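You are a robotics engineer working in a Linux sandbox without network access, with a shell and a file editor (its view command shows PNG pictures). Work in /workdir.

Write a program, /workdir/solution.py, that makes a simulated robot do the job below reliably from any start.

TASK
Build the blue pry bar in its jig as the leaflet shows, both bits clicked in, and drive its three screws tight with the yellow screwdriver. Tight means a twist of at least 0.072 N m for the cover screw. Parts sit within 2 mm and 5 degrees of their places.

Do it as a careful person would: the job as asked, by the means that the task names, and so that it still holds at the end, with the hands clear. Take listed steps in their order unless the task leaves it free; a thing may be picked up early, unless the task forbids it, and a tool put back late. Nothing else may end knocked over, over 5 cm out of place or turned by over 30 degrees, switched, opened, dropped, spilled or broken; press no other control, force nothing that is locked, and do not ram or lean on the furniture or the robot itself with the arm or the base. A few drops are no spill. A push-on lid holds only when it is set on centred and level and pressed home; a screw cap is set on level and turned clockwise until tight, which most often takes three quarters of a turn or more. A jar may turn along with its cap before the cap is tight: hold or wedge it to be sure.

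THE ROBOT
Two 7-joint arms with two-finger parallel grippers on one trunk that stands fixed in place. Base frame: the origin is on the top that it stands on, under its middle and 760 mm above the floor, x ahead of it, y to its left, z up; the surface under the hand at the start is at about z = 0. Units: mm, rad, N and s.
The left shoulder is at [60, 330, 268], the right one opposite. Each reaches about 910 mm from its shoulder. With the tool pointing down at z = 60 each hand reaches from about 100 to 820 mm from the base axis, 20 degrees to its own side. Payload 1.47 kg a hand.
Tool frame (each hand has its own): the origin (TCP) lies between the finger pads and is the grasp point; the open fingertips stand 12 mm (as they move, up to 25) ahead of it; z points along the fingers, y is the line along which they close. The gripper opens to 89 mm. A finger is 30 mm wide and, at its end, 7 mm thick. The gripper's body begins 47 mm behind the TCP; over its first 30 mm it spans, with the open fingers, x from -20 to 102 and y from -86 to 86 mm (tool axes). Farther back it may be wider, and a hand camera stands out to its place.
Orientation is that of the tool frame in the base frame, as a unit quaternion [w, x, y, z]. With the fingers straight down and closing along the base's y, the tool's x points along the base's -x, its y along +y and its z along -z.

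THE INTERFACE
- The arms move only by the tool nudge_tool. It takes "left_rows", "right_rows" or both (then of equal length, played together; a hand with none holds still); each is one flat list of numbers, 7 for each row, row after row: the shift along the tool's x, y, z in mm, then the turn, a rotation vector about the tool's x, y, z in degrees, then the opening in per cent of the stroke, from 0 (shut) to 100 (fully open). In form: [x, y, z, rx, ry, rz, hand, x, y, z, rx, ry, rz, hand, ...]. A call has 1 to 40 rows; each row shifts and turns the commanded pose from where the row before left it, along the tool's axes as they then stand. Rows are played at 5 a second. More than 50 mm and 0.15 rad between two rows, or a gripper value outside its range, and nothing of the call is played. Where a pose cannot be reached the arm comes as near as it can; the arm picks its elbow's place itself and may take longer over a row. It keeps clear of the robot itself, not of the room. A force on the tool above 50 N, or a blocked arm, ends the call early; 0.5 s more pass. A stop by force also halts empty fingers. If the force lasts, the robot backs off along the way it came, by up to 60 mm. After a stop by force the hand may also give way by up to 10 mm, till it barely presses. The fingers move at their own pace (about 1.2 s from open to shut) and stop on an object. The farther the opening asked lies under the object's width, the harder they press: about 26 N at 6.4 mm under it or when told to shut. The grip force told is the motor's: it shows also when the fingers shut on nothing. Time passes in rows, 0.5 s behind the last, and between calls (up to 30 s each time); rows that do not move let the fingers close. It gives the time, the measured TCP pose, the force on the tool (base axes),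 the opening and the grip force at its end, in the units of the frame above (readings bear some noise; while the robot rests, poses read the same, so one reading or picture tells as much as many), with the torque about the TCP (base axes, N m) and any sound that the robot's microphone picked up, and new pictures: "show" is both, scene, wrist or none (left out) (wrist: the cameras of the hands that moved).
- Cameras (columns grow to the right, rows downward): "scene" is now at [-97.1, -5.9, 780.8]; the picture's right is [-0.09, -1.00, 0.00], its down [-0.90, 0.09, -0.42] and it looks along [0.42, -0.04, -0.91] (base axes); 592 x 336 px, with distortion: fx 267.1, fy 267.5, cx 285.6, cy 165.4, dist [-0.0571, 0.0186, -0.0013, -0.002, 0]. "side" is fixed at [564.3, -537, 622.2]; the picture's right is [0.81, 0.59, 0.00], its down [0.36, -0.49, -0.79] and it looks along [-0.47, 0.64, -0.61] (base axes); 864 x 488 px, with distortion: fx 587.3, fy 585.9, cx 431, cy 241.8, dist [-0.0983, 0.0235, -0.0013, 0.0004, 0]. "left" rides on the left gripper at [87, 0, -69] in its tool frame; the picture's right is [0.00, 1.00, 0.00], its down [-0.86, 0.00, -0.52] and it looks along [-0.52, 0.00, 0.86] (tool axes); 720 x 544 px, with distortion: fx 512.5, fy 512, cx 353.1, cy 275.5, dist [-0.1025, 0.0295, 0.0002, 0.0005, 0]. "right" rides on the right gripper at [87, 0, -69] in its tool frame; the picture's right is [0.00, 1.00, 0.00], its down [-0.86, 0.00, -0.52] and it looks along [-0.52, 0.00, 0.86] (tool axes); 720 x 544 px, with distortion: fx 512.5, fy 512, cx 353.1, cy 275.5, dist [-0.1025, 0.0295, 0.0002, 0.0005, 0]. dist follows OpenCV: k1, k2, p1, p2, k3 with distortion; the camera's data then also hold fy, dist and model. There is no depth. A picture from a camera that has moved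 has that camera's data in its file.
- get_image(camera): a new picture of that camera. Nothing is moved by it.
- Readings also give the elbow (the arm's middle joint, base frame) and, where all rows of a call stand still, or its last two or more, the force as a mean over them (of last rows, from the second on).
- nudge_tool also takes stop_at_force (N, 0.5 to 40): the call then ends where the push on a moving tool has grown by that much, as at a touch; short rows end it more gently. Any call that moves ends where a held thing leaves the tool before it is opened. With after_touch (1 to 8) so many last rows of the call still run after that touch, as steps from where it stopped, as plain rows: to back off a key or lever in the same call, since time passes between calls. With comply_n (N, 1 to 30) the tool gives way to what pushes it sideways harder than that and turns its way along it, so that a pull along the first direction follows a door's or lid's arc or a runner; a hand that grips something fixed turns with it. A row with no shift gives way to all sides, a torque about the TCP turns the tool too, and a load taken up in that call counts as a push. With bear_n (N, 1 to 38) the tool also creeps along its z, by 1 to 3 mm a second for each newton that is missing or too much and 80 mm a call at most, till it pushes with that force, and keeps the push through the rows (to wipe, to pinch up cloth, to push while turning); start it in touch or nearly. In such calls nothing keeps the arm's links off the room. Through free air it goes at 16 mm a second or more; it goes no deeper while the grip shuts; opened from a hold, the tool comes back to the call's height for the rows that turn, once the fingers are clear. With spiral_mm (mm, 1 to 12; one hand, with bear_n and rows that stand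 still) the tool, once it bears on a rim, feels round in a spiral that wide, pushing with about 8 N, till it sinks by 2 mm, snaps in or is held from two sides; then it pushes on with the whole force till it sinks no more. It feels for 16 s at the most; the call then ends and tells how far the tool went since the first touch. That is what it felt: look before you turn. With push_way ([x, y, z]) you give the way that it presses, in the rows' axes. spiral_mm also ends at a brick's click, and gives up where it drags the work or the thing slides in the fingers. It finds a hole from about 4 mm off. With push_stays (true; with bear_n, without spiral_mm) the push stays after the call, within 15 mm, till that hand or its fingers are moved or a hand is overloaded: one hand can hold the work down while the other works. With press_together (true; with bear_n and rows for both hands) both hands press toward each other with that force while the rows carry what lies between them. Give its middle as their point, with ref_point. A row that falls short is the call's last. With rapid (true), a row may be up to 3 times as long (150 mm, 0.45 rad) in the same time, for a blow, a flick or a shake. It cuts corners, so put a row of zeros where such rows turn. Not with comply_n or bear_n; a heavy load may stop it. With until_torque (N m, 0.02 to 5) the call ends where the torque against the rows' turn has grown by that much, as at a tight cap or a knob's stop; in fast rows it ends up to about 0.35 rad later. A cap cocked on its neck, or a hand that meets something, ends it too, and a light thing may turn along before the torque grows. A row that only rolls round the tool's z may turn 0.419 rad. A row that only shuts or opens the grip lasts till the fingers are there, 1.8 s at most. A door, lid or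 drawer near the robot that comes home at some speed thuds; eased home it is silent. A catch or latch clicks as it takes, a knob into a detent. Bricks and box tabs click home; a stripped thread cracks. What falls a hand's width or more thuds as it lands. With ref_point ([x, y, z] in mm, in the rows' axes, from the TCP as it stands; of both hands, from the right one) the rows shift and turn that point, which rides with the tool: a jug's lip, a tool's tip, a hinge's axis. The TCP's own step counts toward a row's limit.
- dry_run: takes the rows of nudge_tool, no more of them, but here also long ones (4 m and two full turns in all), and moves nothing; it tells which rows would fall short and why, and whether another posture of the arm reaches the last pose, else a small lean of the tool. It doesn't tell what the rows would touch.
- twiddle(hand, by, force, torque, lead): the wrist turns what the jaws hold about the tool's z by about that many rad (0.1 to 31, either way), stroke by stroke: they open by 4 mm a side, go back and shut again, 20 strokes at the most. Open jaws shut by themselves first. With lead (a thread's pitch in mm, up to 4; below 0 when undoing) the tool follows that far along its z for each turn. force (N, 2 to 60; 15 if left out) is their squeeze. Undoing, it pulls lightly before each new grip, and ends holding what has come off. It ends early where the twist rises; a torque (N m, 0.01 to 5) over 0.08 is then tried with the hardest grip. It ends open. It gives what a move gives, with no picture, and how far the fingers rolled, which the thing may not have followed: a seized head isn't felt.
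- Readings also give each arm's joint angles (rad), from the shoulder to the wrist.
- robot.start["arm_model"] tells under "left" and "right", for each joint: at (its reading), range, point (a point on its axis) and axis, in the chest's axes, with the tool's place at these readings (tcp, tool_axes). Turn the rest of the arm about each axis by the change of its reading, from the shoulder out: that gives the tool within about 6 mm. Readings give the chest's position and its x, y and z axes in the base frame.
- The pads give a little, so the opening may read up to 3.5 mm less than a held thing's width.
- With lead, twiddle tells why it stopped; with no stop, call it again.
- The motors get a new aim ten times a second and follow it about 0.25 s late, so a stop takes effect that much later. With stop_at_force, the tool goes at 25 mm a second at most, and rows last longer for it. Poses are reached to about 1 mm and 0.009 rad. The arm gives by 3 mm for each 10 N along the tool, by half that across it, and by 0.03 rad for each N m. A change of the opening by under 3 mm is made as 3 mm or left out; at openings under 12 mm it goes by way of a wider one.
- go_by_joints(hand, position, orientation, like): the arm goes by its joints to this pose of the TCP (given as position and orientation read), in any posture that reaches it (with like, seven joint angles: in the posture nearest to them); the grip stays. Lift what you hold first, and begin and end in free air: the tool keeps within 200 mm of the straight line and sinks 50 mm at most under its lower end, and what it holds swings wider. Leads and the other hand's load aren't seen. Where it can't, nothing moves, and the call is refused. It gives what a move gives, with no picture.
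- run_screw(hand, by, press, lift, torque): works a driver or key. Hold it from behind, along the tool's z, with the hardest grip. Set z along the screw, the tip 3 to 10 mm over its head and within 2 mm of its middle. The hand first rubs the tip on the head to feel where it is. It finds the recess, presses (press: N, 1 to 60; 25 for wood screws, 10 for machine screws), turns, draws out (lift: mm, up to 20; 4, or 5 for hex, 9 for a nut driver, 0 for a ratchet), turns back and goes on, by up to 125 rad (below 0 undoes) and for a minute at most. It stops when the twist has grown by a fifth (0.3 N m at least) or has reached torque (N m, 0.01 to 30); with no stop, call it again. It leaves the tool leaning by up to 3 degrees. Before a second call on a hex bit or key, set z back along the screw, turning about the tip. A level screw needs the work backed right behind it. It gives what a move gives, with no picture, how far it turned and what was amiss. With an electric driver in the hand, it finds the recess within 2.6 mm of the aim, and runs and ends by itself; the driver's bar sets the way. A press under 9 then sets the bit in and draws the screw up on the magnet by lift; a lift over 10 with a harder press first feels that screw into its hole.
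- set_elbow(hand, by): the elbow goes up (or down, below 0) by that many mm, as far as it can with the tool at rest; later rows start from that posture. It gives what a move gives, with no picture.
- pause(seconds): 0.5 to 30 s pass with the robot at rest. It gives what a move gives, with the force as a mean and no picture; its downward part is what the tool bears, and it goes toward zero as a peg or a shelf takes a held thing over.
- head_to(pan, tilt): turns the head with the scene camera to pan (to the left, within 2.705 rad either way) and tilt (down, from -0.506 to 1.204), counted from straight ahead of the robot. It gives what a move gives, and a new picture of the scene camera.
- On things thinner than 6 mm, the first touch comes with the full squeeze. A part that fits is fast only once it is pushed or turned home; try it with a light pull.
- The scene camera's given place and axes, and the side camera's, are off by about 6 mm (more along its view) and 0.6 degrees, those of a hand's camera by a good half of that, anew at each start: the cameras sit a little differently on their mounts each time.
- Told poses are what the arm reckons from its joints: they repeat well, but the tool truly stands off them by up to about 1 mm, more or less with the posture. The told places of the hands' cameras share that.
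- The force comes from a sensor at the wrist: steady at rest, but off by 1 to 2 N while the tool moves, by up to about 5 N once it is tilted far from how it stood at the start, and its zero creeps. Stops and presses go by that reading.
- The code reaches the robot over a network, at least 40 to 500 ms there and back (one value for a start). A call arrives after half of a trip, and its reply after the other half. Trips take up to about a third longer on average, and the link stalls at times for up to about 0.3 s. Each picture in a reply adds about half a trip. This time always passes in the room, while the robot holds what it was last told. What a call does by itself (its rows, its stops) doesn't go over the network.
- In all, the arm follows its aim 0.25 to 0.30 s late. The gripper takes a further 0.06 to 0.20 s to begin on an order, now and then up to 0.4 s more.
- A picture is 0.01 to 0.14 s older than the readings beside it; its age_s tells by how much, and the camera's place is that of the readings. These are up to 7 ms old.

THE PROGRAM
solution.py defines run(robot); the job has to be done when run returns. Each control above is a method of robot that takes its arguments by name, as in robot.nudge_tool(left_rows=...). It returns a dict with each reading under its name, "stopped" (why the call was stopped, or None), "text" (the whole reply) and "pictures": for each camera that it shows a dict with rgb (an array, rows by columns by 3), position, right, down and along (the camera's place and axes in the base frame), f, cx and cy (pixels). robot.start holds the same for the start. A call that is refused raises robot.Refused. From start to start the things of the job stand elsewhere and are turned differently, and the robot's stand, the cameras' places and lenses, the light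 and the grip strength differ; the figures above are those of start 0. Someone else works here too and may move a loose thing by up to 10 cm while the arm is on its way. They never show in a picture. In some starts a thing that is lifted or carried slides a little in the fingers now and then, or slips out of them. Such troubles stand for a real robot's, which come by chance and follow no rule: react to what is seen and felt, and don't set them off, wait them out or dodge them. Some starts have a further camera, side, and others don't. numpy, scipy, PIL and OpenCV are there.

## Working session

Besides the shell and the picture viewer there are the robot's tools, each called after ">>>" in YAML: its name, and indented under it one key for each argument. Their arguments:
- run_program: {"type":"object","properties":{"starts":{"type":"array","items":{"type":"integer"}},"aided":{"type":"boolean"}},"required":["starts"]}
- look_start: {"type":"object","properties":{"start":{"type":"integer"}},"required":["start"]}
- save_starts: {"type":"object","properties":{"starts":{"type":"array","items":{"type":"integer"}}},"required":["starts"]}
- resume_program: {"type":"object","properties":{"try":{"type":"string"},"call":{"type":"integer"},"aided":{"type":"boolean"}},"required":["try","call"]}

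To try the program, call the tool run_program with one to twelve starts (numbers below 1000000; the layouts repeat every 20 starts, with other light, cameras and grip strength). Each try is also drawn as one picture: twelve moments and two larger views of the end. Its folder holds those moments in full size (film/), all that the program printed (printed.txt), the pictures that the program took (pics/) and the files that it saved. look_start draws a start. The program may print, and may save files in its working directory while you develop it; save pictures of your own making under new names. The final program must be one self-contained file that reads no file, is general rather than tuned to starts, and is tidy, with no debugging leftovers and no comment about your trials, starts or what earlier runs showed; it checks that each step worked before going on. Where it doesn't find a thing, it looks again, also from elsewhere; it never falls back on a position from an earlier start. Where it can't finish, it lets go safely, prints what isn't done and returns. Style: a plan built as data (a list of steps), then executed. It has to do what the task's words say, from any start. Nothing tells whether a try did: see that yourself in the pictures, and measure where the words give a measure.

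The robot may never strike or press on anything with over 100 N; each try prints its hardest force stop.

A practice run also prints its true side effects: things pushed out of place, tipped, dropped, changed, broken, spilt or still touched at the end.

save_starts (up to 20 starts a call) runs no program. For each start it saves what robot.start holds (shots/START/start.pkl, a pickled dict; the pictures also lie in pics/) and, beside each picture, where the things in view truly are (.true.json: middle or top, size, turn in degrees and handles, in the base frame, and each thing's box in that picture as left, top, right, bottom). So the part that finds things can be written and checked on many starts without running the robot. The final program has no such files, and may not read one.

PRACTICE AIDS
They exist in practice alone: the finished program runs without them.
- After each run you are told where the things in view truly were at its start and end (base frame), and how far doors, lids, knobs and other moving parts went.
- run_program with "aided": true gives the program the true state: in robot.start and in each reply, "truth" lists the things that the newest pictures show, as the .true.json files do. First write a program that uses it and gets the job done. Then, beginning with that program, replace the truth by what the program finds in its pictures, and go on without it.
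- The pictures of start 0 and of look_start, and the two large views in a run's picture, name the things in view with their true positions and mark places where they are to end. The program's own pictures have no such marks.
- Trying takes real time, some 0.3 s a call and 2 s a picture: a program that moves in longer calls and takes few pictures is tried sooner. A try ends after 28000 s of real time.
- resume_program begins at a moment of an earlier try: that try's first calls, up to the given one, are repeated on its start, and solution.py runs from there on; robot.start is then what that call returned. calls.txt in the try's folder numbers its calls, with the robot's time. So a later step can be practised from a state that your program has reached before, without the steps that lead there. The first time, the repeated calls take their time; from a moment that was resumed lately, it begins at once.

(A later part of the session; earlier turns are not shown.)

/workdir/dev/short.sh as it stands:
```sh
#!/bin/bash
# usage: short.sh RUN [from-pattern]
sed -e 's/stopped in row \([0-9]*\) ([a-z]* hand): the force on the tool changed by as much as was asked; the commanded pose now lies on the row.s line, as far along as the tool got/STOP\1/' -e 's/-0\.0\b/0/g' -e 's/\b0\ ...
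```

```bash
cd /workdir; for s in 502 503; do echo == $s; grep -n "front screw" runs/047_start$s/dbg.txt | head -3; n=$(grep -n "front screw" runs/047_start$s/dbg.txt | head -1 | cut -d: -f1); tail -n +$n runs/047_start$s/dbg.txt | cut -c1-190 | head -75; done
```

```text
== 502
201:#261 == step 17 ('front screw',) cpu 57
220:#309 TROUBLE the front screw is not where it was 
235:#352 TROUBLE the fingers missed the front screw 
#261 == step 17 ('front screw',) cpu 57
#271 screw survey 0.48 [61.7 262.4 0.0|0.0 0.0 0.0] 0.38 [374.7 -163.5 0.0|0.0 0.0 0.0] 0.37 [357.9 92.8 0.0|0.0 0.0 0.0] 0.36 [168.8 25.2 0.0|0.0 0.0 0.0]
#271   hand right -180.00 -77.45
#272   first 0.41 [27.7 273.7 0.0|0.0 0.0 0.0] 0.41 [120.9 206.1 0.0|0.0 0.0 0.0]
#272   hand right -180.00 -85.34
#274 TROUBLE the right hand stopped short: out of reach 
#281 jig 1.31 [232.5 -252.0 -0.5|0.1 0.1 -91.4] 0.88 [232.5 -252.0 -0.5|0.1 0.1 -91.4]
#290 screw survey 0.46 [61.5 -559.7 -0.0|0.0 0.0 0.0] 0.41 [162.1 -91.5 0.0|0.0 0.0 0.0] 0.38 [374.9 104.2 0.0|0.0 0.0 0.0] 0.38 [61.5 -387.0 -0.0|0.0 0.0 0.0]
#290 shift [4.0, 88.0, 0.0]
#295 slide right [-56.7 0.0 28.5|180.0 -20.0 0.0] 44.00
#296   jig 0.73 [231.3 -250.5 -0.1|0.1 0.1 -91.4]
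#300   lifted 7.30 0.50
#301   lifted 8.00 0.80
#302   lifted 14.00 2.50
#303   slid [5.3, 88.8, -0.0] [3.8, 81.9, 2.7] [-3.2, -9.7, 4.4] 65.90 False
#304   slid [0.2, 6.1, -0.0] [4.3, 88.4, 2.7] [-0.4, -6.7, -9.6] 65.90 False
#308   jig 0.75 [235.3 -163.9 -0.1|0.1 0.1 -91.5]
#308   hand right -180.00 6.32
#309   first 0.26 [91.6 -500.4 0.0|0.0 0.0 0.0] 0.25 [70.9 -500.4 0.0|0.0 0.0 0.0]
#309 TROUBLE the front screw is not where it was 
#316 jig 1.60 [236.4 -165.6 -0.4|0.1 -0.2 -91.6] 0.89 [236.2 -164.2 -2.4|0.0 0.7 -91.6]
#323   jig 0.73 [234.5 -165.2 0.6|0.1 -0.1 -91.8]
#323   placed 0.19 0.10 [0.3 0.3 8.7|-0.0 0.0 0.0] [0.4 0.7 8.7|-0.0 0.0 0.0]
#333 screw rummaged 0.51 [237.5 -152.9 47.9|-179.9 -0.4 127.0] 0.49 [237.4 -153.0 47.3|179.8 -0.0 81.6] 0.49 [237.4 -153.0 47.3|179.8 -0.0 81.6] 0.49 [237.4 -153.0 47.2|179.8 -0.4 81.3]
#333   grip 3265 right 29.41 [237.5 -152.9 68.0|180.0 0.0 -42.9] 4.78 12 2.14 False True
#336   close 0.32 [234.3 -161.0 33.0|76.7 -41.3 13.0] 0.31 [234.3 -161.0 33.1|77.7 -42.0 12.2] 0.29 [234.4 -161.0 33.5|79.2 -42.2 10.8]
#336   grip 0 None -inf
#336   sweep 946 10.42 [241.8 -187.4 60.8|180.0 0.0 0.0] [0.0, 15.0, 0.0]
#340   swept [0.2, 15.7, -0.0] -0.81 [0.3, -0.1, 0.0]
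#344   close 0.33 [237.3 -161.0 36.1|80.3 -18.5 10.6] 0.33 [237.5 -160.9 36.3|80.7 -18.5 10.3] 0.32 [237.2 -161.1 35.8|79.0 -18.1 11.6]
#344   grip 702 right 18.50 [238.5 -169.8 59.6|180.0 0.0 -82.5] 8.88 12 3.78 False False
#347   close 0.36 [234.2 -161.8 32.7|76.9 5.6 5.2] 0.36 [234.2 -161.8 32.7|76.9 5.6 5.2] 0.36 [234.2 -161.6 32.8|77.3 5.7 5.0]
#347   grip 40 right 12.25 [236.2 -179.4 59.0|180.0 0.0 -83.5] 8.86 12 0.50 False True
#352   gripped 1.10 0.00 [1.7, 0.4, 3.5] [237.5 -178.0 59.0|-179.9 -0.1 -83.5]
#352 TROUBLE the fingers missed the front screw 
#359 jig 1.29 [236.4 -164.6 -0.6|1.3 0.2 -91.6] 0.86 [236.4 -164.6 -0.6|1.2 0.2 -91.6]
#368 screw survey 0.38 [165.9 27.0 -0.0|0.0 0.0 0.0] 0.38 [347.4 -338.3 -0.0|0.0 0.0 0.0] 0.37 [374.8 -19.8 0.0|0.0 0.0 0.0] 0.35 [238.2 -101.2 0.0|0.0 0.0 0.0]
#368   hand left 0.00 43.11
#369   first
#369 TROUBLE the front screw is not where it was 
#376 jig 1.29 [233.0 -164.7 -0.2|0.8 -0.2 -91.7] 0.87 [233.0 -164.7 -0.3|0.8 -0.2 -91.7]
#378   jig 0.58 [233.6 -164.8 -0.2|0.2 -0.0 -91.7]
#378   placed 0.19 0.10 [0.5 0.0 9.2|0.0 0.0 0.0] [0.5 0.4 9.2|0.0 0.0 0.0]
#388 screw rummaged 0.53 [237.3 -152.7 47.2|-179.9 0.5 107.4] 0.53 [237.3 -152.8 47.1|-179.4 -0.0 106.1] 0.53 [237.3 -152.8 47.1|-180.0 0.1 107.3] 0.52 [237.2 -152.8 47.1|180.0 -0.1 106.1]
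#388   grip 4153 right 30.37 [235.4 -202.8 65.5|-180.0 0.0 159.5] 4.79 12 5.15 False False
#391   close 0.32 [235.0 -193.3 33.5|78.0 -36.3 -168.2] 0.31 [234.9 -193.1 34.1|79.9 -36.5 -169.7] 0.31 [234.9 -193.0 33.9|77.5 -35.5 -168.2]
#391   grip 209 right 13.21 [234.3 -184.4 58.8|180.0 0.0 94.6] 8.83 12 0.74 False True
#394   close 0.34 [234.0 -191.2 33.9|-66.7 64.1 20.6] 0.34 [234.0 -191.2 34.0|-66.4 64.9 20.9] 0.33 [234.0 -191.3 33.9|-68.1 65.4 19.8]
#394   grip 240 right 15.00 [234.1 -182.4 59.3|180.0 0.0 89.4] 8.85 12 0.67 False True
#399   gripped 0.59 0.00 [0.9, 0.0, 3.6] [235.3 -181.4 58.9|-180.0 -0.2 89.4]
#399 TROUBLE the fingers missed the front screw 
#406 jig 1.27 [236.7 -164.7 -1.1|1.5 -0.6 -91.7] 0.85 [236.0 -164.6 -0.5|1.9 0.2 -91.6]
#415 screw survey 0.54 [374.7 107.9 -0.0|0.0 0.0 0.0] 0.47 [374.6 -56.7 0.0|0.0 0.0 0.0] 0.38 [359.7 84.7 0.0|0.0 0.0 0.0] 0.38 [371.6 -62.0 9.0|0.0 0.0 0.0]
#415   hand left -180.00 -0.09
#416   first 0.29 [358.1 108.8 0.0|0.0 0.0 0.0] 0.23 [369.5 124.9 0.0|0.0 0.0 0.0]
#416 TROUBLE the front screw is not where it was 
#423 jig 1.27 [233.4 -163.9 -0.0|1.5 0.3 -92.0] 0.85 [233.4 -163.9 0.0|1.5 0.3 -92.0]
#425   jig 0.53 [233.9 -164.3 -0.9|0.3 0.1 -91.8]
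#425   placed 0.22 0.10 [0.1 -0.1 8.6|0.0 -0.0 -0.0] [0.1 0.4 8.6|0.0 -0.0 0.0]
#435 screw rummaged 0.52 [236.9 -153.0 46.2|179.8 0.1 -76.9] 0.51 [236.8 -153.0 46.2|-179.6 0.0 -76.9] 0.50 [236.7 -153.2 49.4|-179.8 -0.1 -75.3] 0.50 [236.8 -153.0 45.9|-179.0 0.1 -77.0]
#435   grip 3288 right 29.44 [236.9 -153.0 66.3|-180.0 0.0 171.9] 4.77 12 2.15 False True
#438   close 0.39 [234.7 -161.6 33.5|79.2 -11.9 -2.6] 0.38 [234.7 -161.7 33.5|77.6 -13.0 -1.9] 0.37 [234.9 -161.7 33.4|78.7 -12.1 -3.5]
#438   grip 233 left 11.92 [233.9 -170.5 59.0|-180.0 0.0 85.2] 8.89 12 0.66 False True
#447   close 0.36 [234.6 -177.1 34.7|65.5 -63.9 17.8] 0.36 [234.5 -177.0 35.0|66.5 -64.0 17.4] 0.36 [234.5 -177.0 35.0|66.5 -64.0 17.4]
#447   grip 417 left 21.64 [235.3 -168.0 59.4|180.0 0.0 85.5] 4.77 12 0.40 False True
#452   gripped 0.74 0.00 [0.3, -0.9, 3.6] [235.8 -168.8 59.4|-179.9 0.1 85.8]
#452 TROUBLE the fingers missed the front screw 
#459 jig 1.33 [233.2 -163.4 0.3|0.4 -0.0 -91.8] 0.89 [233.2 -163.4 0.3|0.5 -0.0 -91.8]
#468 screw survey 0.48 [61.7 262.3 0.0|0.0 0.0 0.0] 0.47 [71.1 -466.2 0.0|0.0 0.0 0.0] 0.46 [375.1 103.7 0.0|0.0 0.0 0.0] 0.39 [357.7 93.1 0.0|0.0 0.0 0.0]
#468   hand right -180.00 -68.63
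#470 TROUBLE the right hand stopped short: out of reach 
#477 jig 1.32 [236.2 -165.3 -0.5|0.8 -0.4 -91.6] 0.88 [236.2 -165.3 -0.5|0.8 -0.4 -91.6]
#484   jig 0.73 [234.3 -165.0 -0.1|0.3 0.0 -91.9]
#484   placed 0.20 0.10 [-0.0 0.3 8.7|-0.0 0.0 0.0] [0.0 0.7 8.7|-0.0 0.0 0.0]
#494 screw rummaged 0.53 [237.1 -153.5 46.8|-180.0 0.0 27.6] 0.51 [237.3 -153.1 46.8|-179.9 0.0 -83.8] 0.51 [237.3 -153.1 46.3|-179.5 -0.2 27.7] 0.51 [237.3 -153.1 46.3|-179.5 -0.2 27.7]
== 503
193:#273 == step 17 ('front screw',) cpu 108
197:#284 TROUBLE the front screw is not where it was 
221:#327 TROUBLE the front screw is not where it was 
#273 == step 17 ('front screw',) cpu 108
#283 screw survey 0.47 [190.8 -84.4 0.0|0.0 0.0 0.0] 0.41 [313.6 122.4 0.0|0.0 0.0 0.0] 0.36 [358.9 198.5 0.0|0.0 0.0 0.0] 0.33 [87.8 379.2 0.0|0.0 0.0 0.0]
#283   hand left 0.00 25.84
#284   first 0.19 [353.4 173.0 0.0|0.0 0.0 0.0] 0.17 [360.5 133.4 0.0|0.0 0.0 0.0]
#284 TROUBLE the front screw is not where it was 
#291 jig 1.10 [198.9 -146.2 -0.2|1.2 0.4 -86.3] 0.74 [198.9 -146.4 -0.5|1.2 0.4 -86.3]
#291 screw survey 0.51 [354.2 -362.5 -0.0|0.0 0.0 0.0] 0.43 [314.7 120.6 0.0|0.0 0.0 0.0] 0.38 [189.6 -85.6 0.0|0.0 0.0 0.0] 0.32 [346.6 -293.5 -0.0|0.0 0.0 0.0]
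#291 shift [4.0, 8.0, 0.0]
#296 slide right [0.0 0.0 24.5|180.0 0.0 0.0] 23.40
#297   jig 0.60 [194.3 -145.9 0.2|0.1 -0.0 -86.8]
#301   lifted 0.30 -0.30
#302   lifted 4.90 0.20
#303   lifted 13.60 1.10
#304   slid [5.1, 9.6, -0.0] [3.2, 8.4, 1.2] [0.0, 0.0, -13.4] 65.90 False
#308   jig 0.60 [197.2 -137.0 0.5|0.0 0.1 -86.8]
#308 shift [4.0, 4.0, 0.0]
#308 slide right [0.0 0.0 24.5|180.0 0.0 0.0] 29.50
#309   jig 0.60 [197.0 -137.2 0.2|0.0 0.1 -86.8]
#313   lifted 13.80 0.20
#314   slid [5.4, 5.3, -0.0] [4.2, 3.8, -0.2] [-2.8, -3.0, -10.1] 65.90 False
#318   jig 0.60 [201.5 -133.1 0.8|0.1 0.1 -86.9]
#318   hand right -165.00 2.77
#319   first 0.33 [310.5 -319.8 0.0|0.0 0.0 0.0] 0.29 [330.6 -302.8 0.0|0.0 0.0 0.0]
#319   hand right -150.00 2.77
#320   first 0.34 [349.6 -259.8 0.0|0.0 0.0 0.0] 0.34 [324.9 -259.8 0.0|0.0 0.0 0.0]
#325   hand left -180.00 24.97
#326   first 0.34 [351.0 -309.1 0.0|0.0 0.0 0.0] 0.29 [315.8 -299.2 0.0|0.0 0.0 0.0]
#327   second 0.00 [357.0 -281.3 -18.2|0.0 0.0 180.0]
#327 TROUBLE the front screw is not where it was 
#334 jig 1.13 [205.2 -133.6 -0.5|1.0 0.3 -86.6] 0.76 [205.4 -133.4 0.2|1.1 0.4 -86.6]
#336   jig 0.64 [201.9 -133.9 0.9|0.3 0.2 -86.7]
#336   placed 0.18 0.10 [0.6 0.1 8.7|0.0 0.0 -0.0] [0.6 0.6 8.7|0.0 0.0 0.2]
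#346 screw rummaged 0.44 [203.4 -127.1 35.4|77.7 -35.9 6.7] 0.43 [186.9 -108.7 26.3|76.3 -35.1 -82.5] 0.43 [203.5 -127.1 35.4|78.0 -36.0 6.5] 0.43 [203.5 -127.1 35.4|78.0 -36.0 6.5]
#346   grip 441 right 16.49 [170.0 -108.6 47.2|-180.0 0.0 179.5] 8.85 12 6.45 False False
#349   close 0.18 [170.4 -129.5 19.7|-65.2 -63.9 -27.7] 0.18 [170.4 -129.5 19.7|-65.2 -63.9 -27.7] 0.18 [170.4 -129.5 20.0|-64.5 -63.8 -27.8]
#349 TROUBLE the front screw is not in sight 
#356 jig 1.14 [203.1 -132.9 0.0|1.2 0.5 -87.0] 0.79 [203.2 -132.8 0.3|1.3 0.6 -87.0]
#365 screw survey 0.46 [312.7 121.5 0.0|0.0 0.0 0.0] 0.39 [199.2 -69.2 0.0|0.0 0.0 0.0] 0.37 [232.4 337.4 0.0|0.0 0.0 0.0] 0.35 [193.3 -67.3 0.0|0.0 0.0 0.0]
#365   hand left 0.00 47.16
#366   first 0.30 [187.7 -45.2 0.0|0.0 0.0 0.0] 0.26 [172.3 -126.4 0.0|0.0 0.0 0.0]
#366 TROUBLE the front screw is not where it was 
#373 jig 1.11 [205.6 -133.9 -0.5|1.2 0.2 -86.6] 0.74 [205.5 -134.1 -0.9|1.1 0.2 -86.6]
#375   jig 0.58 [202.1 -133.8 1.3|0.2 0.2 -86.6]
#375   placed 0.19 0.10 [0.7 0.2 8.9|0.0 -0.0 -0.0] [0.7 0.7 8.9|0.0 -0.0 0.2]
#385 screw rummaged 0.38 [205.4 -156.2 48.8|179.8 -0.2 -98.5] 0.37 [205.7 -156.7 49.2|175.0 -0.7 -98.4] 0.37 [205.6 -156.9 49.0|175.6 1.1 -95.6] 0.37 [205.6 -156.4 48.5|175.9 0.3 -99.7]
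#385   grip 3798 right 30.49 [205.4 -156.2 66.8|-180.0 0.0 -107.3] 4.78 12 5.14 False False
#389   close 0.20 [183.8 -142.7 19.9|63.6 63.9 156.1] 0.20 [183.9 -142.7 20.3|56.5 72.9 148.0] 0.20 [183.8 -142.6 20.3|58.2 73.4 149.7]
#389   grip 20 right 10.42 [170.7 -134.7 41.3|-180.0 0.0 -179.9] 16.79 12 0.90 False True
#392   close 0.25 [199.7 -144.7 35.9|-77.8 45.4 10.8] 0.23 [202.0 -143.4 33.3|-75.2 46.2 19.0] 0.23 [199.8 -144.6 35.6|-75.4 46.9 12.6]
#392   grip 611 right 22.78 [200.1 -153.8 59.5|180.0 0.0 -88.0] 4.80 12 1.43 False True
#395   close 0.24 [202.3 -134.9 34.7|64.7 -63.5 -149.6] 0.23 [202.3 -134.8 34.6|61.0 -64.7 -145.8] 0.23 [202.4 -134.7 34.4|59.9 -64.3 -144.3]
#395   grip 219 right 23.25 [203.5 -144.0 59.5|-180.0 0.0 -82.6] 4.78 12 0.92 False True
#400   gripped 0.75 0.00 [1.0, 0.5, 3.6] [206.4 -142.4 59.1|-180.0 0.2 -82.7]
#400 TROUBLE the fingers missed the front screw 
#407 jig 1.12 [202.6 -132.9 0.9|1.8 0.4 -87.0] 0.78 [202.6 -132.8 1.0|1.8 0.5 -87.0]
#416 screw survey 0.42 [317.4 -349.4 -0.0|0.0 0.0 0.0] 0.39 [196.6 -69.5 0.0|0.0 0.0 0.0] 0.39 [315.3 121.6 0.0|0.0 0.0 0.0] 0.38 [313.2 121.1 0.0|0.0 0.0 0.0]
#421   hand right -165.00 3.76
#422   first 0.36 [326.0 -289.6 0.0|0.0 0.0 0.0] 0.29 [303.4 -289.6 0.0|0.0 0.0 0.0]
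#427   hand left 45.00 25.67
#428   first 0.29 [356.9 -257.9 0.0|0.0 0.0 0.0] 0.27 [343.6 -263.5 0.0|0.0 0.0 0.0]
#428 TROUBLE the front screw is not where it was 
#435 jig 1.09 [205.6 -133.4 1.3|1.8 0.3 -86.6] 0.74 [205.6 -133.4 1.3|1.8 0.3 -86.6]
#437   jig 0.51 [201.7 -133.4 0.9|0.2 0.3 -86.5]
#437   placed 0.19 0.10 [0.5 -0.1 8.9|0.0 0.0 0.0] [0.6 0.4 8.9|0.0 0.0 0.2]
#447 screw rummaged 0.51 [202.6 -116.8 36.1|78.4 -42.4 7.4] 0.50 [202.4 -116.8 36.1|78.1 -42.4 8.8] 0.49 [204.4 -154.8 52.1|-179.0 0.1 -98.0] 0.48 [204.7 -155.3 51.2|-179.8 -0.3 -98.0]
#447   grip 2 right 17.80 [226.6 -52.0 55.0|180.0 0.0 15.1] 4.79 6 0.52 False True
#450   close 0.13 [195.9 -37.7 33.3|-31.5 -78.9 34.9] 0.12 [198.6 -37.4 33.4|6.3 -79.1 -4.3] 0.12 [196.0 -37.5 33.7|-31.4 -79.8 36.2]
#450 TROUBLE the front screw is not in sight 
#457 jig 1.43 [203.2 -132.7 0.4|1.6 0.5 -87.1] 0.77 [203.2 -132.6 0.6|1.7 0.7 -87.1]
#457 screw survey 0.57 [257.4 -167.6 0.0|0.0 0.0 0.0] 0.43 [357.5 -86.2 0.0|0.0 0.0 0.0] 0.35 [257.5 -125.7 9.0|0.0 0.0 0.0] 0.35 [108.4 -531.0 0.0|0.0 0.0 0.0]
#457   hand right -180.00 4.19
#458   first 0.40 [310.5 -30.1 0.0|0.0 0.0 0.0] 0.38 [364.6 -26.7 0.0|0.0 0.0 0.0]
#464   hand left 0.00 28.94
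#465   first 0.19 [357.7 26.8 0.0|0.0 0.0 0.0] 0.17 [353.3 -89.6 0.0|0.0 0.0 0.0]
#465 TROUBLE the front screw is not where it was 
```

```bash
cd /workdir; for s in 502 503; do echo == $s; dev/short.sh 047_start$s "step 14" 190 | head -48; done; cat dev/m_fallen.py
```

```text
== 502
#158 == step 14 note_bench cpu 42
#168 == step 15 ('rear screw',) cpu 42
#168 screw survey 1.71 [203.3 -11.4 9.0|0 0 0] 1.42 [204.1 16.2 9.0|0 0 0] 1.35 [220.6 -71.5 0|0 0 0] 0.40 [244.7 -70.0 9.0|0 0 0]
#168   hand right 0.00 34.64
#169   first 1.00 [197.3 -8.4 0|0 0 0] 0.87 [198.5 21.5 0|0 0 0]
#170   second 0.73 [201.4 -11.2 10.6|0 0 0]
#170   rests [201.2 -11.1 10.0|0 0 0]
#173   gripped 0.97 8.80 [0.3, -0.6, 0.4] [200.4 -11.7 46.7|-179.8 0.1 -0.1]
#176   held 0.67 [0.3 0 0|0 0 0] 8.80
#176   jig 0.59 [231.2 -251.6 -0.1|0 0 -91.4]
#177   hover off [0.4 0.7 -0.1|-0.1 0 0]
#178   short 9.09 [0.1, -0.3, 0.1] STOP5 [-0.1 -0.2 -10.1|0 -0.1 0]
#179   held 0.60 [-0.6 -0.1 0|-0.1 0.1 0] 8.80
#179   jig 0.57 [231.0 -251.5 0.1|0 0 -91.4]
#180   hover off [0.1 0 -0.2|-0.1 0 0]
#181   short 8.46 [0.7, -0.1, 0.7] STOP5 [-0.1 -0.3 -9.5|0 -0.1 0]
#182   held 0.67 [0 0 0|-0.1 0.1 0] 8.80
#182   jig 0.57 [231.2 -251.3 -0.2|0 0 -91.4]
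#183   hover off [0.3 0.2 -0.5|0.1 0.1 0.1]
#184   short 6.90 [0, -0.5, 0.4] STOP6 [0 -0.1 -7.9|0.1 0.1 0.1]
#185   held 0.65 [0 -0.1 0|-0.1 0.1 0] 8.80
#185   jig 0.63 [231.2 -250.4 -0.1|0 0.1 -91.4]
#186   hover off [0 -0.1 0|0 -0.1 0]
#187   short 8.66 [0.4, -0.1, 0.6] STOP6 [0.2 -0.7 -9.7|0 -0.1 0]
#188   held 0.66 [-0.1 0 0|-0.1 0.1 0] 8.80
#188   jig 0.60 [231.3 -250.5 -0.2|0 0.1 -91.4]
#189   hover off [-0.3 0.3 0.5|-0.1 -0.2 0.1]
#190   short 8.52 [0.2, 0, 0.5] STOP5 [0 0 -9.5|-0.1 -0.2 0.1]
#191   held 0.64 [0 0 0|-0.1 0.1 0] 8.80
#191   jig 0.57 [231.3 -251.2 -0.2|0 0 -91.4]
#192   hover off [-0.1 0 -0.4|-0.2 -0.1 0.1]
#193   short 8.41 [0.1, -0.5, 0.7] STOP5 [-0.4 -0.5 -9.4|-0.2 -0.1 0.1]
#194   held 0.67 [0 0 0|-0.1 0.1 0] 8.80
#194   jig 0.53 [231.2 -251.8 -0.3|0 0 -91.3]
#195   hover off [0.1 0.7 -0.2|0.2 0.3 0.1]
#196   short 6.86 [-0.1, -0.4, 0.6] STOP6 [-0.2 0 -7.9|0.2 0.3 0.1]
#197   held 0.57 [-1.2 -0.1 -3.0|0 0 0] 8.80
#197   jig 0.62 [231.0 -251.5 -0.2|0 0 -91.4]
#198   hover off [0.4 0.1 0.4|0.1 0 0]
#199   short 7.09 [0.2, 0, 0.5] STOP5 [0.1 -0.3 -8.1|0.1 0 0]
#199 TROUBLE the rear screw does not go into its seat 
#209 jig 1.14 [231.8 -251.7 -0.2|-0.6 0.3 -91.5] 0.79 [231.8 -251.7 -0.2|-0.6 0.3 -91.5]
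#209 screw survey 1.56 [219.7 -71.4 0|0 0 0] 1.55 [203.5 17.0 9.0|0 0 0] 0.48 [61.7 262.4 0|0 0 0] 0.37 [357.9 92.8 0|0 0 0]
#209   hand right 0.00 35.99
#210   first 1.00 [217.4 -70.9 0|0 0 0] 0.35 [269.6 -128.6 0|0 0 0]
#211   second 0.64 [217.7 -70.9 0.4|0 0 0]
#211   rests [217.6 -70.9 0|0 0 0]
#214   gripped 0.67 8.80 [0.4, -0.1, 0.7] [218.0 -70.6 36.4|-179.8 0 0]
== 503
#132 == step 14 note_bench cpu 44
#137 == step 15 ('rear screw',) cpu 45
#137 screw survey 1.39 [196.5 113.0 9.0|0 0 0] 1.21 [194.7 85.0 9.0|0 0 0] 1.13 [195.9 34.2 0|0 0 0] 0.56 [257.6 -167.4 0|0 0 0]
#137   hand right 0.00 36.01
#138   first 0.85 [190.9 107.7 0|0 0 0] 0.69 [188.7 78.3 0|0 0 0]
#139   second 0.77 [194.3 111.1 10.1|0 0 0]
#139   rests [194.2 111.1 10.0|0 0 0]
#145   gripped 1.01 9.00 [-0.3, 0.3, 0.1] [194.4 111.2 48.0|179.9 0.2 0]
#148   held 0.62 [-0.6 -0.1 0|-0.1 0.1 0] 9.00
#148   jig 0.76 [194.9 -144.9 -0.1|-0.1 0 -86.7]
#149   hover off [0.9 0.8 -0.2|-0.1 -0.1 -0.2]
#150   short -1.23 [0, -0.5, -1.4] None [0 0.1 0.2|-0.1 0.1 -0.2]
#154   jig 0.72 [194.9 -145.6 0.4|-0.1 0.1 -86.6]
#154   placed 0.78 0.88 [0.2 0.3 0.9|0 0 0] [-0.2 0.4 0.9|0 0 0.3]
#154 == step 16 ('middle screw',) cpu 48
#154 screw survey 1.21 [194.7 85.0 9.0|0 0 0] 1.13 [195.9 34.2 0|0 0 0] 0.56 [257.6 -167.4 0|0 0 0] 0.43 [313.0 121.9 0|0 0 0]
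#154   hand right -180.00 25.73
#155   first 0.59 [194.4 32.4 0|0 0 0] 0.46 [197.2 80.3 0|0 0 0]
#156   second 0.81 [192.9 83.3 11.7|0 0 0]
#156   rests [194.1 83.4 10.0|0 0 0]
#159   gripped 0.32 9.00 [0, 0.1, 0.7] [194.4 83.4 46.1|-179.9 0.2 179.7]
#162   held 0.62 [0 0 0|0.1 0 0] 9.30
#162   jig 0.72 [195.0 -146.0 0.4|-0.1 0 -86.7]
#163   hover off [0.3 -0.6 0|-0.2 0 0]
#164   short -0.29 [0.2, -0.2, 0.2] None [0.4 -0.2 -0.2|-0.2 0.2 0]
#168   jig 0.67 [194.8 -146.0 0|0.2 -0.1 -86.9]
#168   placed 0.69 0.55 [-0.4 0.3 -0.3|0 0 0] [-0.3 0.5 -0.3|0 0 0.2]
#168 TROUBLE the middle screw is not in its seat 
#175 jig 1.19 [195.7 -145.3 -0.3|0.4 -0.1 -86.7] 0.82 [195.7 -145.3 -0.3|0.4 -0.1 -86.7]
#177   jig 0.76 [194.8 -146.1 0|0.2 -0.2 -86.9]
#177   placed 0.79 0.54 [-0.3 0.3 -0.6|0 0 0] [-0.3 0.5 -0.6|0 0 0.2]
#182 screw rummaged 0.47 [194.4 -119.9 50.3|-180.0 0.1 -102.3] 0.47 [194.4 -119.8 50.2|180.0 0 128.5] 0.47 [194.2 -119.8 50.1|-180.0 0 -102.0] 0.47 [194.2 -119.8 50.1|-180.0 0 -102.0]
#182   grip 4449 right 30.49 [194.4 -119.8 69.0|-180.0 0 90.6] 4.80 12 5.15 False False
#185   close 0.30 [194.9 -133.5 36.8|78.5 22.7 -178.8] 0.30 [194.9 -133.5 36.8|78.6 22.7 -179.0] 0.30 [194.9 -133.5 36.8|78.6 22.7 -179.0]
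#185   grip 423 right 26.76 [195.8 -142.6 59.4|180.0 0 95.7] 4.77 12 2.09 False True
#190   gripped 0.89 0.00 [-0.3, -1.1, 3.8] [197.1 -142.3 59.1|-179.8 -0.1 95.2]
#190 TROUBLE the fingers missed the middle screw 
#197 jig 1.51 [196.2 -145.6 -0.6|0.8 -0.1 -86.8] 0.95 [196.4 -167.8 0.2|0.4 -0.4 93.3]
#197 screw survey 1.07 [196.2 33.1 0|0 0 0] 0.43 [313.4 -298.9 0|0 0 0] 0.41 [255.9 -169.0 0|0 0 0] 0.38 [312.4 121.4 0|0 0 0]
#197   hand right -75.00 47.12
#198   first 0.94 [193.6 33.7 0|0 0 0]
#199   second 0.71 [194.2 33.2 1.3|0 0 105.0]
#199   rests [194.1 34.2 0|0 0 105.0]
#202   gripped 1.04 9.00 [0, 0, 0.6] [194.0 34.7 36.7|-179.7 0.1 -75.0]
#205   held 0.71 [0 0.1 0|0.1 0 0] 9.00
#205   jig 0.68 [194.9 -146.4 0|0.2 0 -86.7]
#206   hover off [0.5 0.6 -2.3|-0.2 -0.1 0.2]
#207   short 12.81 [-0.5, 0.4, 1.1] STOP2 [0.8 0.7 -13.3|-0.2 0.1 0.2]


# ---------------------------------------------------------------- finding a thing that lies anyhow

def loose(kind, middle, thickness=0, tilts=(90,), roll=6):
    """The thing's shape with the edges of its underside.

    middle is a frame in it whose x runs along it. On level ground that axis has one of the tilts to the vertical,
    and the thing is turned about it by a multiple of roll.
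    """
    s = copy.deepcopy(SHAPES[kind])
    s.middle = pose(middle, rot('y', -90) if kind == 'screw' else None)
    s.length, s.width = np.ptp(carry(inv(s.middle), s.corners), axis=0)[:2]
    s.round, s.from_leaflet = not thickness, 0 if kind == 'screwdriver' else 12
    s.rests = np.array([rot('y', tilt - 90) @ rot('x', a) @ s.middle[:3, :3].T for tilt in tilts for a in range(0, 360, roll)])
    s.ups = s.rests[:, 2]
    e = s.edges[(s.edges[:, 2] <= thickness) | (kind == 'clip')] * (1, 1, 1, 1, 1, 1, 1, 1, -1, 1, 1, -1, 1)
    e[:, 2] -= thickness if kind == 'clip' else e[:, 2]
    if s.round:
        s.spots = [(colour, np.unique(spots * abs(s.middle[:3, 0]), axis=0)) for colour, spots in s.spots]
    else:
        s.edges = np.vstack([s.edges, e[(kind != 'core') | (abs(e[:, 0] - 25) > 30) | (abs(e[:, 1]) > 10)]])
    if kind == 'core':
        s.spots = s.spots[::-1]
    if kind == 'screw':
        s.spots = [(colour, np.outer((2, 5, 8, 12, 14.5), UP)) for colour in ('new', 'grey')]
    s.points = s.edges[np.random.default_rng(0).permutation(len(s.edges))[:700], :3]
    return s


LOOSE = {'back plate': loose('back plate', (0, 0, 2), 4, roll=45), 'core': loose('core', (8, 0, 3), 6, roll=90),
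         'cover plate': loose('cover plate', (0, 0, 1.5), 3, roll=90), 'clip': loose('clip', (8, 0, 3), 1.2, (82, 90, 98), 90),
         'red bit': loose('red bit', (-2, 0, 0), 0, (0, 90)), 'green bit': loose('green bit', (-2, 0, 0), 0, (0, 90)),
         'screw': loose('screw', (0, 0, 9), 0, (0, 79.5, 180)), 'screwdriver': loose('screwdriver', (60, 0, 0), 0, (92.5,))}


class Ground:
    """The height of some (shape, pose) over each square mm of the bench, which ends at x = limit.

    taken are points at which no loose thing can have its middle.
    """

    CORNER = np.array([0, -700])

    def __init__(self, things, limit, taken=()):
        self.heights, self.limit, self.taken = np.zeros((600, 1300), np.float32), limit, taken
        for shape, T in things:
            (x0, y0), (x1, y1) = self.cells(np.percentile(carry(T, shape.corners), (0, 100), axis=0)).T
            patch = self.heights[x0:x1 + 1, y0:y1 + 1]
            xy = np.moveaxis(np.mgrid[x0:x1 + 1, y0:y1 + 1], 0, -1) + self.CORNER
            for planes in shape.solids:
                planes = planes @ inv(T)
                rise = np.where(abs(planes[:, 2]) < 1e-6, 1e-6, planes[:, 2])
                z = -(xy @ planes[:, :2].T + planes[:, 3]) / rise
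                top = z[..., rise > 0].min(-1)
                np.maximum(patch, top * (top > z[..., rise < 0].max(-1)), out=patch)
        self.lowest, self.highest = (f(self.heights, np.ones((7, 7), np.uint8)) for f in (cv2.erode, cv2.dilate))

    def cells(self, points):
        return np.moveaxis(np.rint(points[..., :2] - self.CORNER).astype(int).clip(0, (599, 1299)), -1, 0)

    def clearance(self, points, heights=None):
        """How far the lowest of these points stands over the ground."""
        return (points[..., 2] - (self.heights if heights is None else heights)[tuple(self.cells(points))]).min(-1)

    def bears(self, shape, R, p):
        """How well the shape rests on the ground in these poses, neither sunk into it, afloat nor about to topple."""
        points = shape.points[:50] @ R.transpose(0, 2, 1) + p[:, None]
        off = self.clearance(points, self.highest).clip(0) - self.clearance(points, self.lowest).clip(None, 0)
        steady = np.exp(-(np.degrees(np.arccos((R[:, 2] @ shape.ups.T).max(1).clip(-1, 1))) / 8) ** 2)
        cells = tuple(self.cells(points))
        propped = .4 + .3 * ramp((self.highest[cells] - self.lowest[cells]).max(1), 1, 4)
        touching = .4 + .6 * np.exp(-(off / (2.5 + shape.length / 10)) ** 2)
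        middles = p + R @ shape.middle[:3, 3]
        free = np.all([middles[:, 0] < self.limit - shape.from_leaflet, *(norm(middles - point) > 6 for point in self.taken)], 0)
        return touching * (propped + (1 - propped) * steady) * free


def favour_new(view, earlier, colour):
    """Makes this colour count mainly where the picture differs from an earlier one that was taken from the same place."""
    ground = carry(view.camera, offsets((.5, .1), (.4, .1), None, None, None, None)[:, :3] + UP) - view.camera[:3, 3]
    ground = view.camera[:3, 3] + ground * (10 - view.camera[2, 3]) / ground[:, 2:]
    warp = cv2.findHomography(earlier.project(ground), view.project(ground))[0]
    then = cv2.warpPerspective(earlier.smooth, warp, view.rgb.shape[1::-1], borderMode=cv2.BORDER_REPLICATE)
    now, then = (np.sqrt(cv2.GaussianBlur(image, (0, 0), .8) + 10) for image in (view.smooth, then))
    then *= np.median(now / then, (0, 1))
    beyond = np.maximum(now - cv2.dilate(then, None), cv2.erode(then, None) - now).clip(0)
    changed = cv2.dilate(ramp(norm(beyond), .5, 1.5), None)
    view.cache[colour] = changed.clip(.1) if colour == 'new' else changed.clip(.35) * view.colour_map(colour)


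def at_pixels(image, view, points):
    uv = np.rint(view.project(points)).astype(int).clip(0, view.size - 1)
    return image[uv[..., 1], uv[..., 0]]


def voted(views, score, centres, batch=1000):
    """For each of these points, the mean of score(view, indices) over the pictures that show it."""
    total, count = np.zeros((2, len(centres)))
    for view in views:
        for first in range(0, len(centres), batch):
            seen = first + at_pixels(view.open_pixels(), view, centres[first:first + batch]).nonzero()[0]
            if len(seen):
                total[seen] += np.sqrt(score(view, seen).clip(0))
                count[seen] += 1
    return (total / (count + .25)) ** 2


def colour_votes(views, shape, R, p):
    def score(view, k):
        shares = []
        for name, spots in shape.spots:
            points = spots[::1 + len(spots) // 9] @ R[k].transpose(0, 2, 1) + p[k, None]
            has = at_pixels(view.colour_map(name.split()[-1]), view, points).mean(1)
            if name in ('red', 'green') and not shape.round:
                has[R[k, 2, 2] < 0] = .6
            shares.append(1 - has if name.startswith('not') else has)
        names = [name for name, _ in shape.spots]
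        return np.sqrt(np.min([has for name, has in zip(names, shares) if name == names[0]], 0) * agreement(shares, names))
    return voted(views, score, p + R @ shape.middle[:3, 3], 5000)


def edge_votes(views, shape, R, p, blur):
    edges = shape.edges[np.random.default_rng(0).permutation(len(shape.edges))[:400]]
    middles = p + R @ shape.middle[:3, 3]
    middle = np.median(middles, 0)

    def score(view, k):
        eye = np.einsum('kji,kj->ki', R[k], view.camera[:3, 3] - p[k])
        a, b = (eye @ n.T >= (edges[:, :3] * n).sum(1) for n in (edges[:, 6:9], edges[:, 9:12]))
        i, j = ((a != b) | (a & b & (edges[:, 12] > 0))).nonzero()
        points, tangents = np.einsum('nij,nkj->kni', R[k[i]], edges[j, :6].reshape(-1, 2, 3))
        uv = view.project(p[k[i]] + points)
        way = facing((view.project(p[k[i]] + points + .1 * tangents) - uv)[:, ::-1] * (-1, 1))
        u, v = np.rint(uv).astype(int).clip(0, view.size - 1).T
        pixel = norm(view.camera[:3, 3] - middle) / view.focus[0]
        maps = view.edge_maps(int(np.clip(round(blur / pixel), 1, 6)))
        value = maps[way, v, u] / 255 - maps[(way + 4) % 8, v, u] / 510
        return np.bincount(i, value, len(k)) / (np.bincount(i, minlength=len(k)) + 3)
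    return voted(views, score, middles)


def evolve(views, shape, R, p, ground):
    """Scores these poses, varies the best of each kind and scores again, ever more finely; gives (score, pose)."""
    rng, (along, middle) = np.random.default_rng(0), shape.middle[:3, [0, 3]].T
    swing = 115 / np.where(abs(along) > .5, shape.width, shape.length)
    for blur in np.sqrt(shape.length / 16) * np.array([1.3, 1.1, .9, .7, .6, .5, .4, .3]):
        order = np.argsort(-edge_votes(views, shape, R, p, blur) * colour_votes(views, shape, R, p) * ground.bears(shape, R, p))
        kinds = np.c_[3 * (p + R @ middle) / shape.length, 1.5 * R @ along, R[:, 2, 2] * (not shape.round)]
        counts, best = {}, []
        for k in order[:6000]:
            key = tuple(np.rint(kinds[k]))
            counts[key] = counts.get(key, 0) + 1
            if counts[key] <= 8 and len(best) < 250:
                best.append((counts[key], k))
        leaders = [pose(p[k], R[k]) for count, k in best if count == 1]
        R, p = (a[[k for _, k in best]].repeat(16, 0) for a in (R, p))
        noise = rng.normal(0, blur, (len(p), 6)) * (rng.random((len(p), 6)) < .6)
        noise[::4] = 0
        noise[::4, :3] = R[::4] @ along * rng.normal(0, shape.length / 12, (len(p) // 4, 1))
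        noise[::16] = 0
        varied = R @ turn(noise[:, 3:] * swing)
        R, p = varied, p + 1.3 * noise[:, :3] + (R - varied) @ middle
    flips = [] if shape.round else [shape.middle @ pose(R=rot(axis, 180)) @ inv(shape.middle) for axis in 'xyz']
    leaders = leaders[:14] + [T @ flip for T in leaders[:2] for flip in flips]
    leaders += [steadied(shape, T) for T in leaders[:3] + leaders[14:]]
    sigma = np.r_[2, 2, 2, swing.clip(0, 2)]
    fits = sorted((fitted(views, shape, T, sigma, ground) for T in leaders), key=lambda f: -f[0])
    for _ in range(2):
        fits = sorted(fits + [fitted(views, shape, T, 2 * sigma, ground) for _, T in fits[:2]], key=lambda f: -f[0])
    return fits


def steadied(shape, T):
    """T turned about the thing's middle into the nearest of the ways in which it rests on level ground."""
    up, middle = shape.ups[(shape.ups @ T[2, :3]).argmax()], shape.middle[:3, 3]
    return T @ pose(middle, turn(unit(np.cross(up, T[2, :3])) * angle(up, T[2, :3]))) @ pose(-middle)


def fitted(views, shape, T, sigma, ground):
    """The pose near T that fits those of the pictures that show it, with its score."""
    views = [view for view in views if view.sees(carry(T, shape.middle[None, :3, 3]))[0]]
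    T = refine(views, shape, T, sigma, reaches=(3, 2, 2))[0] if views else T
    R, p = T[None, :3, :3], T[None, :3, 3]
    share = voted(views, lambda view, _: np.array([shown([view], shape, T, within=1.2)]), p + R @ shape.middle[:3, 3])
    return float((share * colour_votes(views, shape, R, p) * ground.bears(shape, R, p))[0]), T


def rummage(views, shape, area, ground, count=150000):
    """Poses of any tilt that the thing may have in these pictures, as (score, pose), the best first."""
    rng, (colour, spots) = np.random.default_rng(0), shape.spots[0]
    cells = np.stack(np.meshgrid(np.arange(*area[:2], 2.), np.arange(*area[2:], 2.), np.arange(2, 56, 3.)), -1).reshape(-1, 3)
    cells = cells[abs(ground.clearance(cells[:, None], ground.lowest) - 18) < 22]
    likely = voted(views, lambda view, k: at_pixels(view.colour_map(colour), view, cells[k]), cells, 20000) ** 5 + 1e-12
    angles = rng.uniform(0, 360, count), rng.normal(0, 1200 / shape.length, count), rng.uniform(0, 360, count)
    R = Rotation.from_euler('xyz', np.transpose(angles), degrees=True).as_matrix() @ shape.middle[:3, :3].T
    R[::2] = turn(np.outer(angles[2][::2], UP)) @ rng.choice(shape.rests, count // 2)
    p = cells[rng.choice(len(cells), count, p=likely / likely.sum())] + rng.uniform(-1, 1, (count, 3))
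    p -= np.einsum('kij,kj->ki', R, spots[rng.integers(len(spots), size=count)])
    scores = [colour_votes(views, shape, *some) * ground.bears(shape, *some) for some in zip(np.split(R, 10), np.split(p, 10))]
    best = np.argsort(-np.concatenate(scores))[:count // 5]
    return evolve(views, shape, R[best], p[best], ground)
```

```bash
cd /workdir; dev/short.sh 047_start502 "^#214 " 190 | head -42; echo; dev/short.sh 047_start503 "^#207 " 190 | head -60;  ls runs/047_start503 | head -8; ls runs/047_start503/pics | wc -l
```

```text
#214   gripped 0.67 8.80 [0.4, -0.1, 0.7] [218.0 -70.6 36.4|-179.8 0 0]
#217   held 0.67 [0 0 0|0 0.1 0] 8.80
#217   jig 0.57 [231.5 -251.8 0.1|0 0 -91.3]
#218   hover off [0.2 0 0.7|-0.1 -0.1 0]
#219   short 8.74 [0.2, -0.2, 0.7] STOP5 [-0.3 -0.1 -9.7|-0.1 -0.1 0]
#220   held 0.68 [-0.3 0 0|0 0.1 0] 8.80
#220   jig 0.58 [231.1 -251.1 -0.1|0 0.1 -91.5]
#221   hover off [0 0.5 0|-0.1 -0.1 -0.2]
#222   short 8.49 [0.3, -0.3, 0.6] STOP5 [-0.7 -0.1 -9.5|-0.1 -0.1 -0.2]
#223   held 0.69 [0.4 0 0|0 0.1 0] 8.80
#223   jig 0.57 [231.2 -251.1 0|0 0.1 -91.4]
#224   hover off [0.2 0.1 0.4|-0.1 -0.2 0]
#225   short 4.58 [0.1, 0.5, 1.0] STOP9 [-0.4 -0.4 -5.6|-0.1 -0.2 0]
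#226   held 0.69 [0 0 0|0 0 0] 8.80
#226   jig 0.61 [231.4 -250.6 0.1|0.1 0 -91.4]
#227   hover off [0.3 0.3 0.4|0.1 0 0]
#228   short 9.02 [0.1, -0.3, 0.6] STOP5 [-0.2 -0.4 -10.0|0.1 0 0]
#229   held 0.68 [-0.5 0 0|0 0 0] 8.80
#229   jig 0.62 [231.1 -250.8 0.2|0.1 0 -91.5]
#230   hover off [0.1 0.2 0|0.1 0 -0.1]
#231   short 8.34 [0, -0.2, 0.4] STOP5 [0 0.3 -9.3|0.1 0 -0.1]
#232   held 0.68 [0.2 0 0|0 0 0] 8.80
#232   jig 0.63 [231.0 -250.9 0.2|0 0 -91.5]
#233   hover off [0.1 0.2 0.3|0.2 0 -0.2]
#234   short 0.59 [0.2, -0.1, 0.2] None [0 -0.1 -1.6|0.2 0 -0.2]
#238   jig 0.64 [230.9 -250.4 -0.7|0.1 0.2 -91.6]
#238   placed 0.76 0.97 [0.1 -0.1 0.2|0 0 0] [0.3 0.5 0.2|0 0 0.1]
#238 == step 16 ('middle screw',) cpu 54
#238 screw survey 1.55 [203.5 17.0 9.0|0 0 0] 0.48 [61.7 262.4 0|0 0 0] 0.37 [357.9 92.8 0|0 0 0] 0.36 [168.8 25.2 0|0 0 0]
#244   hand left 0.00 56.66
#245   first 1.00 [198.5 12.9 0|0 0 0] 0.26 [233.7 -42.6 0|0 0 0]
#246   second 0.66 [202.5 16.4 10.7|0 0 0]
#246   rests [202.1 16.3 10.1|0 0 0]
#252   gripped -1.16 9.20 [0.1, -0.2, 0.7] [202.3 16.6 45.7|179.9 0 0.1]
#255   held 0.65 [-0.1 0.1 0|0 0 0] 9.20
#255   jig 0.62 [230.6 -251.4 0.2|0.1 0 -91.6]
#256   hover off [-0.2 0.5 0.3|0.1 0.2 0]
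#257   short -0.26 [0.1, -0.4, 2.1] None [0.2 -0.5 -0.2|0.1 0.1 0]
#261   jig 0.73 [230.6 -251.6 0.5|0.1 -0.1 -91.6]
#261   placed 0.74 1.00 [0.2 0.4 -0.4|0 0 0] [0.3 0.8 -0.4|0 0 0]
#261 == step 17 ('front screw',) cpu 57
#271 screw survey 0.48 [61.7 262.4 0|0 0 0] 0.38 [374.7 -163.5 0|0 0 0] 0.37 [357.9 92.8 0|0 0 0] 0.36 [168.8 25.2 0|0 0 0]

#207   short 12.81 [-0.5, 0.4, 1.1] STOP2 [0.8 0.7 -13.3|-0.2 0.1 0.2]
#208   held 0.65 [0.1 -0.3 0|-0.1 0 0] 9.00
#208   jig 0.68 [194.8 -145.8 0.3|0.1 0 -86.7]
#209   hover off [0.7 0.7 -2.2|-0.4 0.1 0.2]
#210   short 12.84 [-0.3, 0, 1.7] STOP2 [0.8 0.7 -13.3|-0.1 -0.1 0.2]
#211   held 0.64 [0 0 0|-0.1 0 0] 9.00
#211   jig 0.64 [194.8 -146.2 0.2|0.1 -0.1 -86.8]
#212   hover off [0.7 0.6 -3.3|0.1 0.1 0.1]
#213   short 13.96 [-0.2, 0.2, 1.0] STOP3 [0.8 0.8 -14.4|0 0 0.1]
#214   held 0.56 [-0.2 -0.1 0|-0.1 0 0] 9.00
#214   jig 0.71 [194.8 -146.1 0.3|0.1 0 -86.7]
#215   hover off [0.7 1.1 -1.9|-0.1 0.1 -0.3]
#216   short 12.62 [0, 1.7, 1.7] STOP3 [0.4 0.9 -13.1|0 0.2 -0.1]
#217   held 0.52 [0.5 0.4 0|0 0 0] 9.00
#217   jig 0.53 [194.1 -146.8 -0.2|0 -0.1 -87.0]
#218   hover off [1.2 0.7 -2.8|-0.4 0.3 0]
#219   short 13.24 [0, 1.5, 1.9] STOP3 [1.1 0.5 -13.7|-0.4 0.3 0]
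#220   held 0.56 [0 0.2 0|0 0 0] 9.00
#220   jig 0.52 [194.2 -147.5 0|0 0 -86.7]
#221   hover off [0.6 0.4 -3.3|0.1 -0.1 -0.1]
#222   short 14.00 [-0.1, 0.6, 1.9] STOP2 [0.1 0.4 -14.5|0.2 0 -0.1]
#223   held 0.53 [0.1 -0.7 0|0 0 0] 9.00
#223   jig 0.54 [194.5 -147.0 0.4|0 -0.1 -86.6]
#224   hover off [0.8 -0.2 -2.8|-0.2 0.3 0]
#225   short 13.46 [0, 0.5, 1.9] STOP3 [0 0.3 -14.0|-0.2 0.1 0]
#226   held 0.59 [0.2 0.5 0|0.1 0 0] 9.30
#226   jig 0.56 [194.3 -147.1 0.2|0 0 -86.7]
#227   hover off [0.5 0.3 -1.9|-0.3 0.1 -0.3]
#228   short 11.57 [0.6, 1.9, 1.4] STOP3 [0.8 1.0 -12.1|-0.6 0.4 -0.1]
#228 TROUBLE the middle screw does not go into its seat 
#238 jig 1.23 [196.5 -145.8 -0.8|1.3 0.4 -86.7] 0.79 [196.4 -145.8 0.6|1.3 0.6 -86.7]
#238 screw survey 0.62 [257.3 -168.3 0|0 0 0] 0.49 [312.9 121.4 0|0 0 0] 0.40 [357.3 -86.4 0|0 0 0] 0.38 [257.4 -125.9 9.0|0 0 0]
#238   hand right -180.00 49.88
#239   first 0.31 [245.9 -205.6 0|0 0 0] 0.23 [228.9 -227.9 0|0 0 0]
#245   hand left -90.00 67.46
#246   first 0.39 [282.2 -162.0 0|0 0 0] 0.35 [301.6 -146.0 0|0 0 0]
#246   hand left 0.00 57.28
#247   first 0.26 [222.2 -105.4 0|0 0 0]
#247 TROUBLE the middle screw is not where it was 
#254 jig 0.95 [197.0 -146.6 0|1.1 0.5 -86.4] 0.78 [197.1 -146.6 0.2|1.1 0.5 -86.4]
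#263 screw survey 0.61 [188.7 -83.1 0|0 0 0] 0.49 [353.0 -362.8 0|0 0 0] 0.38 [313.3 122.3 0|0 0 0] 0.33 [345.9 -293.8 0|0 0 0]
#263   hand right -165.00 41.81
#264   first 0.27 [237.8 -23.3 0|0 0 0] 0.22 [199.1 -23.3 0|0 0 0]
#264 TROUBLE the middle screw is not where it was 
#271 jig 1.41 [196.3 -145.2 0.1|1.3 0.6 -86.8] 0.81 [196.2 -145.2 0.1|1.3 0.6 -86.8]
#273   jig 0.62 [194.5 -147.0 0.1|0.1 0 -86.4]
#273   placed 0.77 0.64 [-0.5 0.2 -0.3|0 0 0] [-0.5 0.4 -0.3|0 0 0.2]
#273 == step 17 ('front screw',) cpu 108
#283 screw survey 0.47 [190.8 -84.4 0|0 0 0] 0.41 [313.6 122.4 0|0 0 0] 0.36 [358.9 198.5 0|0 0 0] 0.33 [87.8 379.2 0|0 0 0]
#283   hand left 0.00 25.84
#284   first 0.19 [353.4 173.0 0|0 0 0] 0.17 [360.5 133.4 0|0 0 0]
#284 TROUBLE the front screw is not where it was 
#291 jig 1.10 [198.9 -146.2 -0.2|1.2 0.4 -86.3] 0.74 [198.9 -146.4 -0.5|1.2 0.4 -86.3]
#291 screw survey 0.51 [354.2 -362.5 0|0 0 0] 0.43 [314.7 120.6 0|0 0 0] 0.38 [189.6 -85.6 0|0 0 0] 0.32 [346.6 -293.5 0|0 0 0]
#291 shift [4.0, 8.0, 0]
#296 slide right [0 0 24.5|180.0 0 0] 23.40
#297   jig 0.60 [194.3 -145.9 0.2|0.1 0 -86.8]
#301   lifted 0.30 -0.30
#302   lifted 4.90 0.20
#303   lifted 13.60 1.10
calls.txt
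dbg.txt
film
film.png
pics
printed.txt
replies.txt
solution.py
450
```

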